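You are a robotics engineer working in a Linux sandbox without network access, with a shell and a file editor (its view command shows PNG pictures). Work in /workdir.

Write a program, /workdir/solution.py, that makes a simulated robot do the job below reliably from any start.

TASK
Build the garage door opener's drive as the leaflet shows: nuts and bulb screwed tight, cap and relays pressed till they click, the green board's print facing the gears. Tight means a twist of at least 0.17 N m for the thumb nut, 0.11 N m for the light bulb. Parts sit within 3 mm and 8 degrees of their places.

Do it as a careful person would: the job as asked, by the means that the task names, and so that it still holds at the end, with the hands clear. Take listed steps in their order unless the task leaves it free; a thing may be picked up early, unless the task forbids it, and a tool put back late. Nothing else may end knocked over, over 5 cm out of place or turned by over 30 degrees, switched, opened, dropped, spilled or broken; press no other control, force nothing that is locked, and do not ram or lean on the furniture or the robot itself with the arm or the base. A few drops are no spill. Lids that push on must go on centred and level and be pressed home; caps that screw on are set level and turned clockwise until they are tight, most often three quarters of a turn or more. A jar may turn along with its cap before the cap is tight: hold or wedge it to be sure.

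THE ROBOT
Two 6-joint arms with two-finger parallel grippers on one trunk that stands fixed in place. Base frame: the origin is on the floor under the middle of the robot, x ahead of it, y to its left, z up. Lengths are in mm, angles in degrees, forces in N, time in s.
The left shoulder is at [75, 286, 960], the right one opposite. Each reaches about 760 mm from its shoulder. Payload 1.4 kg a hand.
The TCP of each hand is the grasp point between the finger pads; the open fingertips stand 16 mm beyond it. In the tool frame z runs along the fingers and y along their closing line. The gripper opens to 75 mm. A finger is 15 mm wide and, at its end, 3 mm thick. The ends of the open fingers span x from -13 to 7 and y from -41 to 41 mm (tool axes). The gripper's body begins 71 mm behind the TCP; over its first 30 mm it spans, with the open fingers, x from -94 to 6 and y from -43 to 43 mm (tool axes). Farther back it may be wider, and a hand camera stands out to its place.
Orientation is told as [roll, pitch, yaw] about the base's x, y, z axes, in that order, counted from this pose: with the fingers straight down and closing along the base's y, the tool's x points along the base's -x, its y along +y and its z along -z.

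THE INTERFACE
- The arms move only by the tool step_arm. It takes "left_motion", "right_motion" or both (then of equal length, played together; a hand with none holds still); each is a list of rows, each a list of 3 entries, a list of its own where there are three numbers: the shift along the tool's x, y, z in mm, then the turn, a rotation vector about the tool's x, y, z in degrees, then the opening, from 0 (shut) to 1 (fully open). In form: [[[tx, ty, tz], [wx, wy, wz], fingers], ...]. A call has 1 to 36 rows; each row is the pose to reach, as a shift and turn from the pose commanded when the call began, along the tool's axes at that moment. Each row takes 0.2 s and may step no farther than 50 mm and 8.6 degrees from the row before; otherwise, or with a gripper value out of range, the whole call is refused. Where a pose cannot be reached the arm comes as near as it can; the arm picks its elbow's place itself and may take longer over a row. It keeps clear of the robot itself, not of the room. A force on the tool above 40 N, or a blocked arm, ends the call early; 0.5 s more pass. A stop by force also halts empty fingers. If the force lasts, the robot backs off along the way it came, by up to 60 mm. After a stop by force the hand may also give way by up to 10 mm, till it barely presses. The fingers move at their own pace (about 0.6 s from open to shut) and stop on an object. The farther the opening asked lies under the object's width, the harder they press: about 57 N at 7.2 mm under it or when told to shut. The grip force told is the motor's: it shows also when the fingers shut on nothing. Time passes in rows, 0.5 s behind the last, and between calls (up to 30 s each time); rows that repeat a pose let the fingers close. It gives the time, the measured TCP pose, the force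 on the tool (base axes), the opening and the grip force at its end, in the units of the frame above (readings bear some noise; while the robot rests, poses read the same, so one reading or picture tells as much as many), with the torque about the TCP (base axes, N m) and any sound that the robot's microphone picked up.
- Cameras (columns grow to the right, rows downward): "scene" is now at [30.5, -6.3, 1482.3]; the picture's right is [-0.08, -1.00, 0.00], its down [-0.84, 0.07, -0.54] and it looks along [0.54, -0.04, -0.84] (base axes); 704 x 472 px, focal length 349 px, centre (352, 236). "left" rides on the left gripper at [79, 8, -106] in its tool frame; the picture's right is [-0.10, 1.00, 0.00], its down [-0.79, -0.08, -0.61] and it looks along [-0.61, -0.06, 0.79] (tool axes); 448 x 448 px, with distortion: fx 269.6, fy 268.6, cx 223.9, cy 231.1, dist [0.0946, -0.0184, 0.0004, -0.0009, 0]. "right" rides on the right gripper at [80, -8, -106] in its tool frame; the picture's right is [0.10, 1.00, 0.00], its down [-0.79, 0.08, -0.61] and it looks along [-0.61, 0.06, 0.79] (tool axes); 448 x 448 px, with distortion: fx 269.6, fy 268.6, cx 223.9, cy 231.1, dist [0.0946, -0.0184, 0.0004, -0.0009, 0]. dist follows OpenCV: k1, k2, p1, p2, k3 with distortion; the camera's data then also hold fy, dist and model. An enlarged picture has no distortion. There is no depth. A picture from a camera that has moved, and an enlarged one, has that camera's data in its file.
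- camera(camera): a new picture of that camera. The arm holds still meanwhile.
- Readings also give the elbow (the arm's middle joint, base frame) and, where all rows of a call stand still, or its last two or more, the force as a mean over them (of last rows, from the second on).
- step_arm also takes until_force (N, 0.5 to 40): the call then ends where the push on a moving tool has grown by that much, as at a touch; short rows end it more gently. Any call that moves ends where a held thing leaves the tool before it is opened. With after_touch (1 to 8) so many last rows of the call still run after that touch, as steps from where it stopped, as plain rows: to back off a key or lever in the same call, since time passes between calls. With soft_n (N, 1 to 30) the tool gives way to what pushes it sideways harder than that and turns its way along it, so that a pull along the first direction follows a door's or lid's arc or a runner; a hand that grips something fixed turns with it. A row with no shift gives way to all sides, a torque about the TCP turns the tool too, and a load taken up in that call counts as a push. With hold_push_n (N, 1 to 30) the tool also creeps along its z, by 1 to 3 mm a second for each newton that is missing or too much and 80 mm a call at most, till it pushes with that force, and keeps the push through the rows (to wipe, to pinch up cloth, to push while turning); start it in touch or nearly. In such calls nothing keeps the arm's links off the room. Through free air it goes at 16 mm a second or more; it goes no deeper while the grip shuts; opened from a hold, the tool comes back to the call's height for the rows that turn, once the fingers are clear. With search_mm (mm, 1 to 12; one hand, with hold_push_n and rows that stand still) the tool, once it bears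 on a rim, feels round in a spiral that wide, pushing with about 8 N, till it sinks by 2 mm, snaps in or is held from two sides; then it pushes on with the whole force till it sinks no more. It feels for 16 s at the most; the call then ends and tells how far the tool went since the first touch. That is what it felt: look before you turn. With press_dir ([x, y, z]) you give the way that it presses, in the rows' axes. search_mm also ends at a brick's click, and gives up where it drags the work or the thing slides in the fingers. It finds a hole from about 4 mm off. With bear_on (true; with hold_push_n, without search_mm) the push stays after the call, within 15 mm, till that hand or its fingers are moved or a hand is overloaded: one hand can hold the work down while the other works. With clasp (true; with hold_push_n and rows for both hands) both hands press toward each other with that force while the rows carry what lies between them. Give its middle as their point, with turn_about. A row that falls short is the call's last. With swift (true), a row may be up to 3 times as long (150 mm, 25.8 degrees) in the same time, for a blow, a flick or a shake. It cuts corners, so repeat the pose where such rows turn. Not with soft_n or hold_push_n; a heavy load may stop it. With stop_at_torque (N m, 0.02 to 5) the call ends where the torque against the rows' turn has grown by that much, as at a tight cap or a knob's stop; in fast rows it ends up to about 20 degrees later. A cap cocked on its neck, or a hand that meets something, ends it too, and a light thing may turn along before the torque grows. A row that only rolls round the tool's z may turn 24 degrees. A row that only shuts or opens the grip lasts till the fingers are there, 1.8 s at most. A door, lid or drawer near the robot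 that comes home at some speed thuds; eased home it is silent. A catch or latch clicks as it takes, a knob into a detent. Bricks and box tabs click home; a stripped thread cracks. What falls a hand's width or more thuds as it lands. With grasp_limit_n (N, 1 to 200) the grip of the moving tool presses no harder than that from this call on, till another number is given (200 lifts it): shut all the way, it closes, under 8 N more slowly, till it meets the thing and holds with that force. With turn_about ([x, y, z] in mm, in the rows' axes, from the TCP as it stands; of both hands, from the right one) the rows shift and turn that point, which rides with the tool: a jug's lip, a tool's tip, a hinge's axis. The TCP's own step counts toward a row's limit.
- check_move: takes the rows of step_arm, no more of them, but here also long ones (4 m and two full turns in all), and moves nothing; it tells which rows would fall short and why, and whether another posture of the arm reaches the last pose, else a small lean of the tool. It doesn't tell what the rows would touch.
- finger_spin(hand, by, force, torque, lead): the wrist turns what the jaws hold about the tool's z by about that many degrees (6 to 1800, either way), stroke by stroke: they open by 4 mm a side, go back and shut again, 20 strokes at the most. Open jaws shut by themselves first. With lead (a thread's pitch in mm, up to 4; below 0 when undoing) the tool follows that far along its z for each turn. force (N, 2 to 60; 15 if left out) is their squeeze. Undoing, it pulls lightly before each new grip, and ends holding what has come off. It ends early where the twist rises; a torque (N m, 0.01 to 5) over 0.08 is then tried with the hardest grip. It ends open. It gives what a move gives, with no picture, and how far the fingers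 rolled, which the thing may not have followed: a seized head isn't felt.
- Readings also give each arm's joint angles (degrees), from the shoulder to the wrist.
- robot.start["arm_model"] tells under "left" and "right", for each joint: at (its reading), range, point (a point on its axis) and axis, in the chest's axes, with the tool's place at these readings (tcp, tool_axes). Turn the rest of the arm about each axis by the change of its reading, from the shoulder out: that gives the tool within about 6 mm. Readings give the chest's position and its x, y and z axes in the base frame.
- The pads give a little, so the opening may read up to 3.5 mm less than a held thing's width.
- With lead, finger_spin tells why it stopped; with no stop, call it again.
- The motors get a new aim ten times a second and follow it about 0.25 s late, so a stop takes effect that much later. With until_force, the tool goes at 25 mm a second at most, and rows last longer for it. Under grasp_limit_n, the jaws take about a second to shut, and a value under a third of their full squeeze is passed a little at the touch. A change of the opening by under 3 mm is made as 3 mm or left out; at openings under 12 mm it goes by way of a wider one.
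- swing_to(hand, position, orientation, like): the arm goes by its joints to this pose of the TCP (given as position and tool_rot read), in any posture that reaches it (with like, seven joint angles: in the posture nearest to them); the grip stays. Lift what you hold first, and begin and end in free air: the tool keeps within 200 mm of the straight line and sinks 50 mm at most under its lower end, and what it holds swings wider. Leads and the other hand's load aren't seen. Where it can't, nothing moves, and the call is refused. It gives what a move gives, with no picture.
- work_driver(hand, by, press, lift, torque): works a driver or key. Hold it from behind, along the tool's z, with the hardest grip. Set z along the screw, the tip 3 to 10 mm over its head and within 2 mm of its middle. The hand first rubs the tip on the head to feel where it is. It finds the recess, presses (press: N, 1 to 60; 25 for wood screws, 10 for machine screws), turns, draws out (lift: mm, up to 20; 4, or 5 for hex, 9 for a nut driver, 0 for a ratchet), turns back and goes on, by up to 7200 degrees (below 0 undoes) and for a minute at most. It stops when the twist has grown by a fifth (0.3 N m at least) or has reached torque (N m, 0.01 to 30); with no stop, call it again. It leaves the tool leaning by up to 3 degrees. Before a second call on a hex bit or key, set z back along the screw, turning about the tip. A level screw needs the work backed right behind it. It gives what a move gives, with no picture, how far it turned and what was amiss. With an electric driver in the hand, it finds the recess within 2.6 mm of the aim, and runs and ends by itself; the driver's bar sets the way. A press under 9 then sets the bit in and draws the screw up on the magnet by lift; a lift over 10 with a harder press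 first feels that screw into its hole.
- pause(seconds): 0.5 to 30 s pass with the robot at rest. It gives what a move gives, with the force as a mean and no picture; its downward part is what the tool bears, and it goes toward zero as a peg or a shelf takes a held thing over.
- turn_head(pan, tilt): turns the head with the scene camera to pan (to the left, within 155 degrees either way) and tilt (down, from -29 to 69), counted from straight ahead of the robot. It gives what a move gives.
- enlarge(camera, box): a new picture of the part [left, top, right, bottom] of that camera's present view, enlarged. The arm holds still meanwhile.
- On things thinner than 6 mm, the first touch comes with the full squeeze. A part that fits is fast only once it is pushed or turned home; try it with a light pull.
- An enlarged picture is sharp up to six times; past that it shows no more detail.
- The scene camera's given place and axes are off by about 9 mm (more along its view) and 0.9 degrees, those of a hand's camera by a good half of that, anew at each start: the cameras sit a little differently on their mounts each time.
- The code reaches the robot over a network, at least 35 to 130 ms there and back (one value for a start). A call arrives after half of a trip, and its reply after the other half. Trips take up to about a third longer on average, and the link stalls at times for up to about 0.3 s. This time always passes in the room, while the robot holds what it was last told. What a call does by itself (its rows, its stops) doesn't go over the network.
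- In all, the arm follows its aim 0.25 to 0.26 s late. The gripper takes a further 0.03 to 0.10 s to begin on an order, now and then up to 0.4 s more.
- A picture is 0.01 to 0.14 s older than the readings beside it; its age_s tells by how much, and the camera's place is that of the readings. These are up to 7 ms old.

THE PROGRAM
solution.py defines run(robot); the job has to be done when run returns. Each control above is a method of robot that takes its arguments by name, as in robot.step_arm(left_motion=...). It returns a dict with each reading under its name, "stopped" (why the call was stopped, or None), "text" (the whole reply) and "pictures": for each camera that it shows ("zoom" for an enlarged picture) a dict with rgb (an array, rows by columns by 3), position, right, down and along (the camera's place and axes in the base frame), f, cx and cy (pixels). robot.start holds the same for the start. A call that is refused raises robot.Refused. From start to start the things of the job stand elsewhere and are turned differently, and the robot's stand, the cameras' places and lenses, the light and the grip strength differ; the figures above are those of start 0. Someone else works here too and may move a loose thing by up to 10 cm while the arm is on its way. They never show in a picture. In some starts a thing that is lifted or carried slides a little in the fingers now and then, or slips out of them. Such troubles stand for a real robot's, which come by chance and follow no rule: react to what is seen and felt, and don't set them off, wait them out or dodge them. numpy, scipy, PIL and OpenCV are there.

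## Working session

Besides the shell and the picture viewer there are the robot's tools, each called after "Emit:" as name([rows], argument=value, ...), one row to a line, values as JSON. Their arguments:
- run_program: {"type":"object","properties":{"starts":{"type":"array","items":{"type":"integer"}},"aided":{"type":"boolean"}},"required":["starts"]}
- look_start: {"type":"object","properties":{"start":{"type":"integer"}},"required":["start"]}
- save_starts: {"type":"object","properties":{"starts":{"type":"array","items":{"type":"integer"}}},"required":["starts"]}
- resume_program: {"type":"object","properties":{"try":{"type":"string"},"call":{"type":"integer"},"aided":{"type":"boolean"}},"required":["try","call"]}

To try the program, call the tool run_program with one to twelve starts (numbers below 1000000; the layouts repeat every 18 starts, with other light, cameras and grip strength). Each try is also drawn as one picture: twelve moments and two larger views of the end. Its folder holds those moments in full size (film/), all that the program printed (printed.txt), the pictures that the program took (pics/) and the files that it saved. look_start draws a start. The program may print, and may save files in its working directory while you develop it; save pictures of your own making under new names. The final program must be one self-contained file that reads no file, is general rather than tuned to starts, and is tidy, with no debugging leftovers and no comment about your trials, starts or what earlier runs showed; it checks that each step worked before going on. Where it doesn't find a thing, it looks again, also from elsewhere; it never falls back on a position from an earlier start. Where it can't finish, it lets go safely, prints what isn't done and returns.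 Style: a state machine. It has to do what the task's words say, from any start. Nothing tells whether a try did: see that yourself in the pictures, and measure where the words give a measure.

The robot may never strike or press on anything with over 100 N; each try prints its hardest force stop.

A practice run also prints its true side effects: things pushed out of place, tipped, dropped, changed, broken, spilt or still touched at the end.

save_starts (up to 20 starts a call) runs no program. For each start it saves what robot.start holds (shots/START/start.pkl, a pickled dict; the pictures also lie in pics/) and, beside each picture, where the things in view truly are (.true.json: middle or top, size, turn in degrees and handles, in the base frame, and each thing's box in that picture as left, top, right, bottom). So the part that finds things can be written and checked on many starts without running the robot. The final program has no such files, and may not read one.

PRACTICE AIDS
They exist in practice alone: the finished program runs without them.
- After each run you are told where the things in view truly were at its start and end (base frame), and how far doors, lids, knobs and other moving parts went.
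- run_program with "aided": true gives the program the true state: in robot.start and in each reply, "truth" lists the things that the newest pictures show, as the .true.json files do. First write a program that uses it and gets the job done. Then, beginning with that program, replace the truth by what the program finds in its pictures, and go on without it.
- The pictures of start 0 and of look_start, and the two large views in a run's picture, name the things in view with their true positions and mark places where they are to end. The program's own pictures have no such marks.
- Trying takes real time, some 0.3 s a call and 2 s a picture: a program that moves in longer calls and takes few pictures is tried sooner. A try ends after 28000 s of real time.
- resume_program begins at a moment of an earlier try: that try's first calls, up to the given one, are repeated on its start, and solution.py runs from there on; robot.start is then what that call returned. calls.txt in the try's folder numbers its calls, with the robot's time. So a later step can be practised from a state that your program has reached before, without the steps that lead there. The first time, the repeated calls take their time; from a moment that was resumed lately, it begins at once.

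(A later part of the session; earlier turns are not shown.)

View /tmp/m.png

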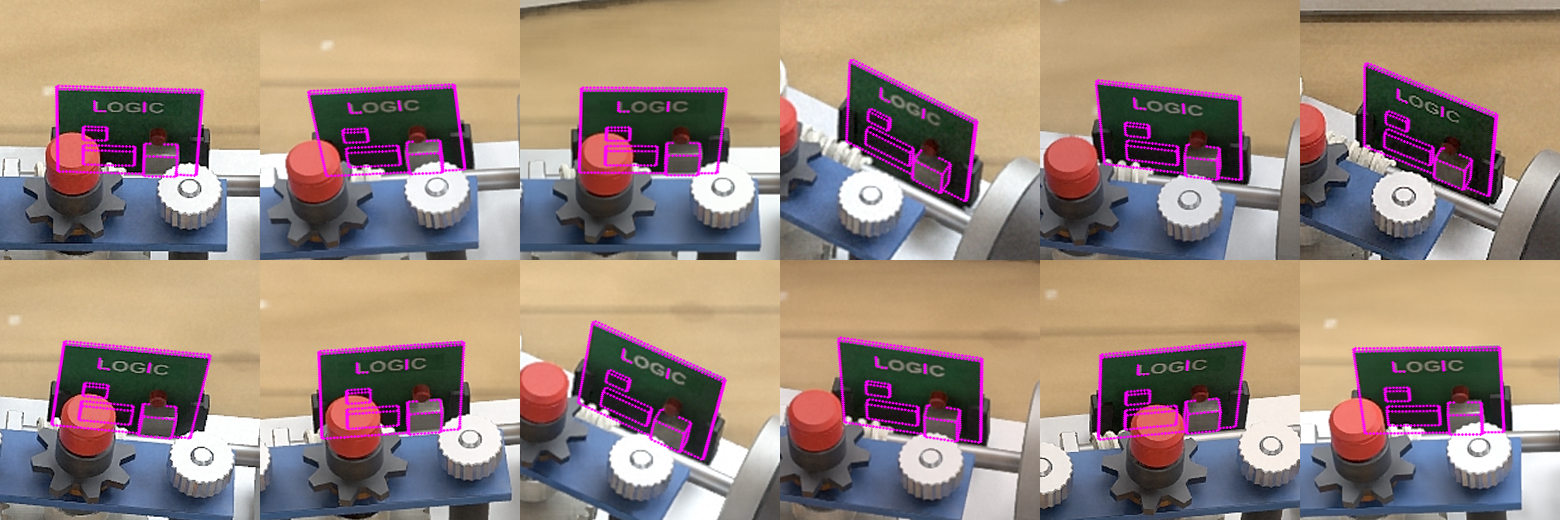

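```bash
cd /workdir; wc -l src/*.py; cat src/j_job.py
```

```text
   128 src/a_geometry.py
   158 src/b_shape.py
   248 src/c_vision.py
   375 src/d_things.py
   128 src/e_arm.py
   344 src/f_world.py
   261 src/g_hand.py
   375 src/h_plan.py
   662 src/j_job.py
  2679 total
# ---------------------------------------------------------------------------------------------
# The job, as a state machine
# ---------------------------------------------------------------------------------------------
State = enum.Enum('State', 'SURVEY CALIBRATE NEXT LOCATE SEARCH STUDY APPROACH GRASP INSPECT HANDOVER SET_DOWN CARRY '
                           'INSERT PRESS RELEASE VERIFY PUSH SCREW RECOVER FINISH DONE')
SEEN = 0.42           # the least score of a sighting that is believed
PLAIN = 0.75          # the score of a sighting that is believed even where the part was not expected


class Job:
    """Each state has a method of its name, which does the work and returns the next state."""
    TROUBLES_PER_STEP, HANDOVERS_PER_PICK = 10, 7

    def __init__(self, robot):
        self.world = World(robot)
        self.hands = [Hand(robot, 'left'), Hand(robot, 'right')]
        self.todo = list(STEPS)
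        self.step = self.plan = self.hand = self.part = self.pick = self.offer = self.family = None
        self.spin, self.short, self.width, self.conviction, self.turned = np.eye(4), 0.0, 0.0, 0.0, 0.0
        self.visits = self.troubles = self.handovers = self.insertions = 0
        self.fastened = False

    def run(self, state=State.SURVEY):
        while state is not State.DONE and self.troubles <= self.TROUBLES_PER_STEP + 3:
            self.visits += 1
            if self.visits % 70 == 0:
                state = self.setback('the step makes no headway', state)
            try:
                debug_state(self, state)
                state = getattr(self, state.name.lower())()
            except Exception as trouble:    # whatever has gone wrong, the hands are to be brought to safety
                state = self.setback(trouble, State.RECOVER)
        print('not done: ' + ', '.join(step.name for step in self.todo) if self.todo else 'the drive is built')

    def setback(self, trouble, state):
        """Tells of a trouble, and goes on with that state unless there have been too many."""
        print(f'{self.step.name if self.step else "setting up"}: {trouble}')
        self.troubles += 1
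        return state if self.step and self.troubles <= self.TROUBLES_PER_STEP else State.FINISH

    @property
    def kind(self):
        return self.step.kind

    def travel(self, hand, T):
        other = self.hands[self.hands[0] is hand]
        hand.follow(route(self.world, hand, T, other))

    def park(self, *hands):
        for hand in hands:
            if norm(hand.tool[:3, 3] - hand.home[:3, 3]) > 30:
                self.travel(hand, hand.home)

    def missing(self):
        """How many parts of each kind are neither built in nor known to lie somewhere."""
        wanted = collections.Counter(step.kind for step in self.todo)
        return wanted - collections.Counter(thing.kind for thing in self.world.loose)

    def bearings(self, hand, doubt=4.0):
        """Sets the hand that brings a part right by the chassis: by its own camera, and by the head's if need be."""
        if hand.take_bearings(self.world, doubt) and not self.step.hidden:
            return
        world, kind = self.world, self.kind
        view, X = world.look_at_chassis(world.chassis.X), hand.tool @ hand.held.X
        others = [(hand_solids(hand.gap), hand.tool)]
        chassis = world.refit_chassis(world.chassis.X, view, others=others + [(kind.shape, X)])
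        if chassis is None or world.moved(chassis) > 5:
            world.follow_chassis()
            raise Trouble('the chassis is not where it was')
        view.T = world.chassis.X @ inv(chassis) @ view.T
        others += world.in_the_way(view, apply(X, kind.middle))
        ray = np.r_[unit(X[:3, 3] - view.T[:3, 3]), 0, 0, 0]
        stiffness, across = spread(2.5, 1) + 100 * np.outer(ray, ray), np.eye(6) - np.outer(ray, ray)
        match = search(kind.shape, [X], view, stiffness, 7 * view.scale(X[:3, 3]), others, reaches=(7, 5, 3, 3))[0]
        debug_watch(hand, kind, view, match, X, others)
        if match.score > SEEN + 0.08 and match.count > 40:
            match.information = across @ match.information @ across
            hand.set_right(match.X @ inv(X), match)

    def way_round(self, view, X, before):
        """A sighted pose, turned over if the pictures so far speak for that."""
        kind = self.kind
        agreement = round(kind.face @ X[:3, :3].T @ before[:3, :3] @ kind.face)
        conviction = self.conviction * agreement + kind.telling(view, X)
        self.conviction = min(abs(conviction), 2.0)
        return X @ kind.flip if conviction < 0 else X

    def sight(self, hand, thing, shift=3.0, turn=4.0, rivals=()):
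        """Fits a part that is not in the hand, in a new picture."""
        view = hand.look_at(thing.kind, thing.X, 6 + 3 * shift)
        others = self.world.in_the_way(view, thing.middle, thing)
        return view, hand.sight(thing.kind, view, thing.X, others, shift, turn, rivals)

    def view_closely(self, thing, earlier):
        """Takes the hand that is best placed for it to where it sees a part well."""
        options = [(*viewpoint(self.world, hand, thing, earlier), hand) for hand in self.hands]
        cost, T, hand = min(options, key=lambda option: option[0] + norm(thing.middle - option[2].linkage.base) / 60)
        if cost >= NEVER:
            raise Trouble('no hand gets near the part')
        self.park(self.plan.other(hand))
        hand.set_gap(FULLY_OPEN)
        self.travel(hand, T)
        return hand

    # Getting to know the bench and the hands

    def survey(self):
        world = self.world
        for hand in self.hands:
            hand.swing(hand.home)
        for pan, tilt in World.HEAD_POSES:
            world.turn_head(pan, tilt)
            if world.find_fixtures():
                world.review(afresh=True)
                world.find_parts(self.missing(), world.views, world.look_at)
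                return State.CALIBRATE
        raise Trouble('the chassis and its trays are not to be seen')

    def calibrate(self):
        over = self.world.chassis.X[:3, 3] + 190 * EZ
        for hand in self.hands:
            hand.set_gap(FULLY_OPEN)
            bearing, doubt, fingers = heading(over - hand.linkage.base), 20.0, hand.find_fingers()
            for turn, lean, back in ((0, 20, 130), (35, 25, 90), (-35, 25, 90), (0, 45, 20)):
                self.travel(hand, pose(aim(bearing + turn, lean), over - back * level(bearing + turn / 2)))
                fingers = fingers or hand.find_fingers()
                if fingers and hand.take_bearings(self.world, doubt):
                    doubt = 8.0
            self.park(hand)
            if not hand.calibration.sightings:
                raise Trouble(f'the {hand.side} camera finds neither its fingers nor the chassis')
        return State.NEXT

    def next(self):
        if not self.todo:
            return State.FINISH
        self.step, self.part, self.spin = self.todo[0], None, np.eye(4)
        self.visits, self.troubles, self.turned, self.fastened = 0, 0, 0.0, False
        self.plan = Plan(self.world, self.hands, self.step)
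        return State.LOCATE

    # Finding and taking a part

    def locate(self):
        world = self.world
        self.park(*self.hands)
        entered = [thing for thing in self.candidates() if self.misplaced(thing.X)[0] < 25]
        world.review(afresh=not self.missing())
        world.loose += [thing for thing in entered if thing not in world.loose]
        world.follow_chassis()
        world.find_parts(self.missing(), world.views, world.look_at)
        if not self.candidates():
            known, world.loose = world.loose, []
            world.find_parts(collections.Counter([self.kind]), world.views, world.look_at)
            found = [thing.middle for thing in world.loose]
            world.loose += [thing for thing in known if all(norm(thing.middle - at) > 20 for at in found)]
        parts = self.candidates()
        if len(parts) > 1:
            parts.sort(key=lambda thing: (self.misplaced(thing.X)[0] > 25, self.plan.pick(thing, self.hands).cost))
        self.part = parts[0] if parts else None
        return State.STUDY if parts else State.SEARCH

    def search(self):
        """Looks for the part from elsewhere, with the hands' cameras."""
        world = self.world
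        for hand, T in lookouts(world, self.hands):
            self.park(self.plan.other(hand))
            hand.set_gap(FULLY_OPEN)
            self.travel(hand, T)
            view = hand.look_around()
            view.wood = world.bare_wood(view)
            look_at = functools.partial(hand.look_around, wood=view.wood)
            world.find_parts(collections.Counter([self.kind]), [view], look_at, least=0.75)
            debug_search(world, view, self.kind)
            if self.candidates():
                self.part = self.candidates()[0]
                return State.STUDY
        world.mistakes = []
        raise Trouble('the part is not to be seen')

    def candidates(self):
        return [thing for thing in self.world.loose if thing.kind is self.kind]

    def rivals(self):
        """The other poses in which the part might lie."""
        kind, middle = self.kind, self.part.middle
        return [([kind.at(R, middle) for R in kind.rests], 0.7, 0.02),
                ([kind.at(R, middle) for R in kind.leans], 8, -0.04)]

    def adopt(self, hand, seen):
        """Takes a hand's sighting as the part's pose, and sets the hand right by where the part must rest."""
        kind, world, before = self.kind, self.world, hand.tool
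        middle = apply(seen, kind.middle)
        if world.chassis.distance(middle[None] * (1, 1, 0) + world.table * EZ, 1)[0] < 0.5:
            hand.take_bearings(world, 8.0)
            self.part.X = hand.tool @ inv(before) @ seen
            return
        for point, eye in ((self.part.middle, world.camera.T[:3, 3]), (middle, middle + 500 * EZ)):
            expected = apply(world.rested(kind, kind.at(seen[:3, :3], point), eye), kind.middle)
            if norm(expected - middle) < 8:
                information = recentred(spread(1.5, 2), before[:3, 3] - middle)
                hand.calibration.learn(hand.q, shifted(before, expected - middle), information)
                break
        self.part.X = hand.tool @ inv(before) @ seen

    def study(self):
        """Looks at the part from near by, till it is clear how it lies. If that fails, it is looked for anew."""
        part, kind, views, self.conviction = self.part, self.kind, [], 0.0
        try:
            while len(views) < 3:
                hand = self.view_closely(part, views)
                view, match = self.sight(hand, part, 6, 6, self.rivals())
                views.append(view)
                if match.score > SEEN:
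                    sure = match.score > PLAIN or norm(apply(match.X, kind.middle) - part.middle) < 7
                    self.adopt(hand, max(kind.ways(self.way_round(view, match.X, part.X)), key=lambda way: way[2, 2]))
                    if sure and (self.conviction > 0.6 or len(views) == 3):
                        self.hand = hand
                        return State.VERIFY if self.near_seat(part.X, 4) else State.APPROACH
                elif len(views) > 1:
                    break
            raise Trouble('the part is not where it seemed to be')
        except (Trouble, self.world.robot.Refused):
            self.world.forget(part)
            raise

    def find_again(self, hand, *searches):
        """The part's pose in a new picture. Each search gives how far off it may be and the least score."""
        for shift, least in searches:
            match = self.sight(hand, self.part, shift)[1]
            if match.score > least:
                return match.X
        raise Trouble('the part is no longer where it was')

    def approach(self):
        part = self.part
        self.pick = self.plan.pick(part, self.hands)
        if self.pick.cost >= NEVER:
            self.world.forget(part)
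            raise Trouble('no hand can take the part')
        hand = self.hand = self.pick.hand
        self.park(self.plan.other(hand))
        hand.set_gap(max(self.pick.gap, 55))
        try:
            self.travel(hand, shifted(part.X @ self.pick.G, HOVER * EZ))
            self.adopt(hand, self.find_again(hand, (5, SEEN), (12, SEEN + 0.15)))
        except Trouble:
            self.plan.count_try(hand, self.pick.family)
            raise
        again = self.plan.pick(part, [hand], near=hand.tool)
        self.pick = again if again.cost < NEVER else self.pick
        debug('pick', hand.side, self.pick.cost, 'lean', self.plan.grips.lean[self.pick.family], 'width', self.pick.width, self.pick.gap,
              'seat', self.plan.seating[hand][self.pick.family], 'tilt', angle(part.X[:3, 2], EZ), part.middle)
        if norm(difference(part.X @ self.pick.G, hand.tool)[3:]) > 15:
            self.travel(hand, shifted(part.X @ self.pick.G, HOVER * EZ))
        hand.retreat = shifted(part.X @ self.pick.G, HOVER * EZ)
        hand.set_gap(max(self.pick.gap, 40))
        hand.glide(shifted(part.X @ self.pick.G, 32 * EZ))
        part.X = self.find_again(hand, (3, SEEN))
        return State.GRASP

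    def close_on(self, hand, X, grip, side):
        """Takes hold of the part at X, coming from that side."""
        for distance, tolerances in ((16, (1.2, 1.8)), (0, (1.3, 1.8, 2.5))):
            T = shifted(X @ grip.G, distance * side)
            hand.follow(hand.line(T), 10, within=2.5)
            for within in tolerances:
                hand.settle(T, within)
        debug('reached', apply(inv(X @ grip.G), hand.tool[:3, 3]))
        hand.grip(self.kind.squeeze, grip.width)
        debug('closed', hand.gap, grip.width, apply(inv(X @ grip.G), hand.tool[:3, 3]))
        held = inv(hand.tool) @ X
        held[1, 3] = inv(grip.G)[1, 3]
        hand.held = Thing(self.kind.shape, self.plan.grips.squaring[grip.family] @ held, self.kind)
        self.family, self.width = grip.family, hand.gap + 1

    def grasp(self):
        hand = self.hand
        self.plan.count_try(hand, self.pick.family)
        hand.set_gap(self.pick.gap)
        self.close_on(hand, self.part.X, self.pick, EZ)
        self.world.loose.remove(self.part)
        self.handovers, self.insertions, self.turned, self.fastened = 0, 0, 0.0, False
        hand.back_off()
        return State.INSPECT

    def has_part(self, hand):
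        return hand.held is not None and hand.gap > max(0.3, self.width - 9)

    def check_hold(self, hand, thorough=False):
        """Looks how the part sits in the fingers, if the view is free; tells by how far its ends have moved in them."""
        if not self.has_part(hand):
            raise Trouble('the part has left the fingers')
< truncated lines 305-379 >
...append(Thing(self.kind.shape, T @ hand.held.X, self.kind))
        self.let_go(hand)

    def set_down(self):
        self.put_down(self.hand)
        raise Trouble('the part has been put down to be taken anew')

    def let_go(self, hand):
        """Takes off any push, opens the fingers and lifts them clear."""
        hand.relax()
        hand.set_gap(max(self.width + 7, 15))
        hand.held = None
        hand.back_off()

    # Seating it

    def over_seat(self, height, aside=(0, 0, 0), turn=(0, 0, 0)):
        """The tool's pose that has the held part so high over its seat, and so far off it in the chassis' axes."""
        X = self.world.seat(self.step) @ pose(rot(turn), height * EZ + aside) @ self.spin
        return X @ inv(self.hand.held.X)

    def off_seat(self):
        """Where the held part's foot is, counted from its seat in the chassis' axes."""
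        return (inv(self.world.seat(self.step)) @ self.hand.tool @ self.hand.held.X)[:3, 3]

    def misplaced(self, X):
        """How far the part at X is from its seat sideways and upward, and by what angle it is turned from it."""
        kind, seat = self.kind, self.world.seat(self.step)
        off = apply(X, kind.middle) - apply(seat, kind.middle)
        ways = kind.ways(X)
        if kind.round:
            return norm(off[:2]), off[2], angle(ways[:, :3, 2], EZ).min()
        return norm(off[:2]), off[2], norm(difference(ways[:, None] @ kind.spins, seat)[..., 3:]).min()

    def near_seat(self, X, within):
        aside, up, turn = self.misplaced(X)
        highest = within + (self.step.rest if self.step.thread else 0)
        return aside < within and -2 * within < up < highest and turn < 2.4 * within

    def still_fits(self):
        """Looks whether the part sits in the fingers as before, so that the arm reaches its seat."""
        hand = self.hand
        return self.check_hold(hand) < 4 and hand.linkage.slack(hand.joints(self.over_seat(self.step.entry + 5))) > -1

    def carry(self):
        self.travel(self.hand, self.over_seat(self.step.entry + ABOVE_ENTRY))
        self.bearings(self.hand, 6.0)
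        return State.INSERT if self.still_fits() else State.INSPECT

    def lower(self, aside, gate):
        """Lowers the held part through a gate, to its seat or to over the next gate, working it past what it catches
        on. Tells if it has arrived."""
        hand, step = self.hand, self.step
        last = gate == step.gates[-1]
        goal, lowest = (self.short + step.rest, self.short - 2) if last else (step.gates[-1] + 10, step.gates[-1] + 8)
        stalls, drift = 0, np.zeros(3)
        twists = (6 if self.kind.round else 2) * np.array([0, 1, 0, -1, 0, 1, 0, -1, 0])
        while stalls < (4 if gate == step.entry or not self.kind.round else 2):
            before = self.off_seat()
            if stalls:
                poses = np.array([self.over_seat(0, aside + drift, twist * EZ) for twist in twists])
                hand.bear_down(poses, self.world.seat(step)[:3, 3], 2 + stalls)
                drift -= 0.8 * (self.off_seat() - aside) * (1, 1, 0)
            else:
                stage = 11 if before[2] > gate - 5 else 25
                hand.follow(hand.line(self.over_seat(max(before[2] - stage, lowest), aside)), stage / 2.2, within=5)
            off = self.off_seat()
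            debug('lowered', stalls, off, 'entry', gate)
            arrived = off[2] < min(goal + 2, gate - 3)
            astray = norm(off[:2]) > (3.0 if self.kind is BOARD else 4.5) + off[2] / 30
            if arrived or astray:
                return arrived and not (astray and last)
            stalls = 0 if before[2] - off[2] > (2.5 if stalls else 7.5) else stalls + 1
        return off[2] < min(goal + 4, gate - 4)

    def line_up(self, height, aside, turn=(0, 0, 0)):
        """Comes down to just over the seat, and makes sure there of the hand's place. Tells if it is near enough."""
        hand = self.hand
        hand.glide(self.over_seat(height, aside, turn), 10)
        self.bearings(hand)
        for _ in range(3):
            if norm((self.off_seat() - aside)[:2]) > (1.5 if self.step.hidden else 0.9):
                hand.settle(self.over_seat(height, aside, turn), 0)
        debug('aligned', self.off_seat(), aside)
        return norm((self.off_seat() - aside)[:2]) < 2.5

    def cant_in(self, attempt):
        """Starts the board in its guides: one corner goes in first and feels for its guide's back, then the other."""
        hand, entry = self.hand, self.step.entry
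        poses = np.array([self.over_seat(entry, side * EX, 8 * side * EY) for side in (-1, 1)])
        costs = pose_costs(self.world, hand, poses, hand_spheres(self.width, margin=5), (0, 12))
        side = (-1, 1)[np.argmin(costs + 4 * np.roll((0, 1), attempt))]
        hand.follow(hand.line(self.over_seat(entry + ABOVE_ENTRY, -2 * side * EX, 8 * side * EY)), 10)
        if not self.line_up(entry + 9, -2 * side * EX, 8 * side * EY):
            return False
        for height, along, cant in ((entry - 2.5, -2, 8), (entry - 3, 4, 8), (entry - 7, 3, 0)):
            hand.follow(hand.line(self.over_seat(height, along * side * EX, cant * side * EY)), 4, within=4)
            debug('canted', side, self.off_seat(), rotvec(inv(self.world.seat(self.step)) @ hand.tool @ hand.held.X))
        return True

    def pass_gate(self, gate):
        """Tries to get the part through a gate, aiming a little differently each time. Tells if that has worked, and
        gives up early if the part has moved in the fingers."""
        hand, step = self.hand, self.step
        first = gate == step.entry
        for attempt in range(7 if first else 10):
            aside = (0.8 + 0.25 * attempt if first else 0.9) * level(137 * attempt + 60 * self.insertions)
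            aside *= attempt + self.insertions > 1 and not step.hidden
            ready = self.cant_in(attempt) if self.kind is BOARD else self.line_up(gate + 5, aside)
            if ready and self.lower(aside, gate):
                return True
            hand.relax()
            rise = gate + (17 if first else 11) - self.off_seat()[2]
            hand.follow(hand.line(shifted(hand.tool, rise * EZ)), 8, within=3)
            if not self.still_fits():
                return False
        raise Trouble('the part does not go in')

    def insert(self):
        hand, step = self.hand, self.step
        self.insertions += 1
        hand.retreat, hand.sounds = self.over_seat(step.entry + ABOVE_ENTRY), ''
        if all(self.pass_gate(gate) for gate in step.gates):
            return State.PRESS if step.click else State.RELEASE
        hand.back_off()
        return State.INSPECT

    def press(self):
        """Presses the held part home. A relay that does not click stays in its socket, to be pushed from above."""
        self.fastened = self.hand.hears_click(self.over_seat(0), self.world.seat(self.step)[:3, 3], self.step.click)
        if not self.fastened and self.kind is not RELAY:
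            raise Trouble('the part does not click')
        return State.RELEASE

    def leave_in_seat(self):
        """Counts the part as lying in its seat, till it has been looked at."""
        height = min(self.off_seat()[2], self.step.rest) if self.step.thread else 0
        self.part = Thing(self.kind.shape, shifted(self.world.seat(self.step) @ self.spin, height * EZ), self.kind)
        self.world.loose.append(self.part)

    def release(self):
        hand = self.hand
        self.leave_in_seat()
        hand.retreat = shifted(hand.tool, min(40, hand.retreat[2, 3] - hand.tool[2, 3]) * EZ)
        self.let_go(hand)
        self.fastened &= 'pop' not in hand.sounds
        return State.VERIFY

    def on_axis(self, view, X):
        """A sighted pose, slid along the line of sight toward the seat by what the distance is in doubt."""
        middle, slides = apply(X, self.kind.middle), np.linspace(-5, 5, 51)
        moves = np.outer(slides, unit(middle - view.T[:3, 3]))
        off = middle + moves - apply(self.world.seat(self.step), self.kind.middle)
        return shifted(X, moves[np.argmin(norm(np.minimum(off, (np.inf, np.inf, 0))) ** 2 + 0.04 * slides ** 2)])

    def verify(self):
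        """Looks whether the part sits where it should, from other sides too if the first view leaves doubt."""
        hand, part, views, misplaced = self.hand, self.part, [], None
        hand.set_gap(max(hand.gap, 55))
        while len(views) < 3:
            hand = self.view_closely(part, views) if views else hand
            oriented = hand.take_bearings(self.world, 6.0 if views else 4.0)
            view, match = self.sight(hand, part, 4, 0.5 if self.kind is BULB else 3)
            views.append(view)
            if not oriented or match.score < SEEN or match.count < 60:
                continue
            X = self.way_round(view, self.on_axis(view, match.X), part.X)
            debug('verify', match.score, apply(inv(self.world.chassis.X), X[:3, 3]) - self.step.seat[:3, 3], np.array(self.misplaced(X)))
            if self.near_seat(X, 3.5 if self.turned else 2.6):
                part.X, self.hand = shifted(self.world.seat(self.step) @ self.spin, self.misplaced(X)[1] * EZ), hand
                return self.fasten()
            if match.score > SEEN + 0.15:
                misplaced = X
        if self.turned > 400:
            return self.setback('the part is not to be seen on its thread', self.fasten())
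        if misplaced is None:
            self.world.loose.remove(part)
            raise Trouble('the part is not to be seen in its place')
        part.X = misplaced
        return self.setback('the part does not sit in its place', State.APPROACH)

    def fasten(self):
        """What comes next for a part that sits in its place."""
        step = self.step
        if step.thread and (not self.fastened or self.misplaced(self.part.X)[1] > 1 + 0.7 * step.thread.lead):
            if self.fastened or self.turned > 720 * (1 + step.rest / step.thread.lead):
                self.fastened = False
                return self.setback('the part has not screwed home', State.SCREW)
            return State.SCREW
        if step.click and not self.fastened:
            return State.PUSH
        self.world.loose.remove(self.part)
        self.part.X = self.world.seat(step) @ self.spin
        self.world.placed[step] = self.part
        self.todo.remove(step)
        return State.NEXT

    def come_over(self, hand, T):
        """Brings an empty hand over a pose in the chassis."""
        self.hand = hand
        self.park(self.plan.other(hand))
        self.travel(hand, shifted(T, ABOVE_ENTRY * EZ))
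        hand.retreat, hand.sounds = hand.tool, ''
        hand.take_bearings(self.world, 6.0)

    def push(self):
        """Presses the part home with the tips of the shut fingers."""
        hand, T = plan_push(self.world, self.hands, self.part)
        self.come_over(hand, T)
        hand.set_gap(0)
        hand.glide(shifted(T, 5 * EZ), 10)
        hand.follow(hand.line(T), 5, within=3)
        self.fastened = hand.hears_click(T, self.part.middle, self.step.click + 5)
        hand.back_off()
        return State.VERIFY if self.fastened else self.setback('the part does not click', State.APPROACH)

    def stroke(self, hand, poses, squeeze, gap):
        """Grips the part, turns it through these poses or till it resists more than a tight one must, and comes back
        open. Tells at what share of the way it resisted, if it did."""
        path, push = hand.joints(poses), min(2 + 1.5 * self.troubles, 6)
        if not np.isfinite(path).all():
            raise Trouble(f'the {hand.side} arm cannot reach that far')
        hand.grip(squeeze, self.width)
        aims = hand.trail(hand.paced(path, 36))
        aims += [hand.pushing(q, self.part.middle, push) for q in aims]
        resisted = hand.turn(aims, 1.3 * self.step.thread.tight)
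        reached = np.argmin(norm(path - hand.q))
        debug('stroke', squeeze, resisted, reached, hand.reply[hand.side + '_torque'][2])
        hand.relax()
        hand.set_gap(gap)
        hand.follow(path[reached::-1], 44)
        return resisted, reached / (len(path) - 1)

    def screw(self):
        """Turns the part on by some strokes, or till it resists twice running, the second time at once. The squeeze
        lets the fingers slip well before the thread is harmed."""
        thread, stroke = self.step.thread, plan_stroke(self.world, self.hands, self.step)
        hand, self.width, sweep = stroke.hand, stroke.width, np.ptp(stroke.angles)
        poses = self.world.seat(self.step) @ self.kind.spin(stroke.angles) @ stroke.G
        height = self.misplaced(self.part.X)[1]
        debug('screwing', hand.side, stroke.angles[[0, -1]], angle(stroke.G[:3, 2], -EZ), height)
        hand.set_gap(stroke.gap)
        self.come_over(hand, shifted(poses[0], max(height, 0) * EZ))
        hand.glide(shifted(poses[0], max(height, 0) * EZ), 10)
        hand.take_bearings(self.world)
        hand.settle(shifted(poses[0], max(height, 0) * EZ))
        resisted = False
        for _ in range(10):
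            squeeze = thread.squeeze * np.clip(1 - 0.4 * height / thread.lead, 1, 1.5)
            before = resisted
            resisted, share = self.stroke(hand, shifted(poses, max(height, 0) * EZ), squeeze, stroke.gap)
            self.part.X[2, 3] = self.world.seat(self.step)[2, 3] + max(height, 0)
            self.turned += share * sweep
            height -= thread.lead * share * sweep / 360
            self.fastened = before and resisted and share * sweep < 50
            if self.fastened:
                break
        hand.back_off()
        return State.VERIFY

    # Trouble and the end

    def free_hands(self):
        for hand in self.hands:
            if not self.has_part(hand):
                hand.held = None
                if hand.retreat is not None and hand.opening == 0:
                    hand.relax()
                    hand.set_gap(max(hand.gap + 9, 16))
        for hand in sorted(self.hands, key=lambda hand: hand.held is not None):
            hand.back_off()
        return next((hand for hand in self.hands if hand.held), None)

    def recover(self):
        if self.hand and self.hand.held and not self.has_part(self.hand) and self.part not in self.world.loose:
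            if norm(self.off_seat()[:2]) < 6 and self.off_seat()[2] < self.step.entry + 8:
                self.leave_in_seat()
        holder = self.free_hands()
        if holder is None:
            return State.VERIFY if self.part in self.world.loose and self.near_seat(self.part.X, 2.6) else State.LOCATE
        self.hand = holder
        self.park(self.plan.other(holder))
        return State.INSPECT if self.troubles % 3 else State.SET_DOWN

    def finish(self):
        holder = self.free_hands()
        if holder:
            self.put_down(holder)
        if self.world.chassis:
            self.park(*self.hands)
        return State.DONE


def run(robot):
    Job(robot).run()
```

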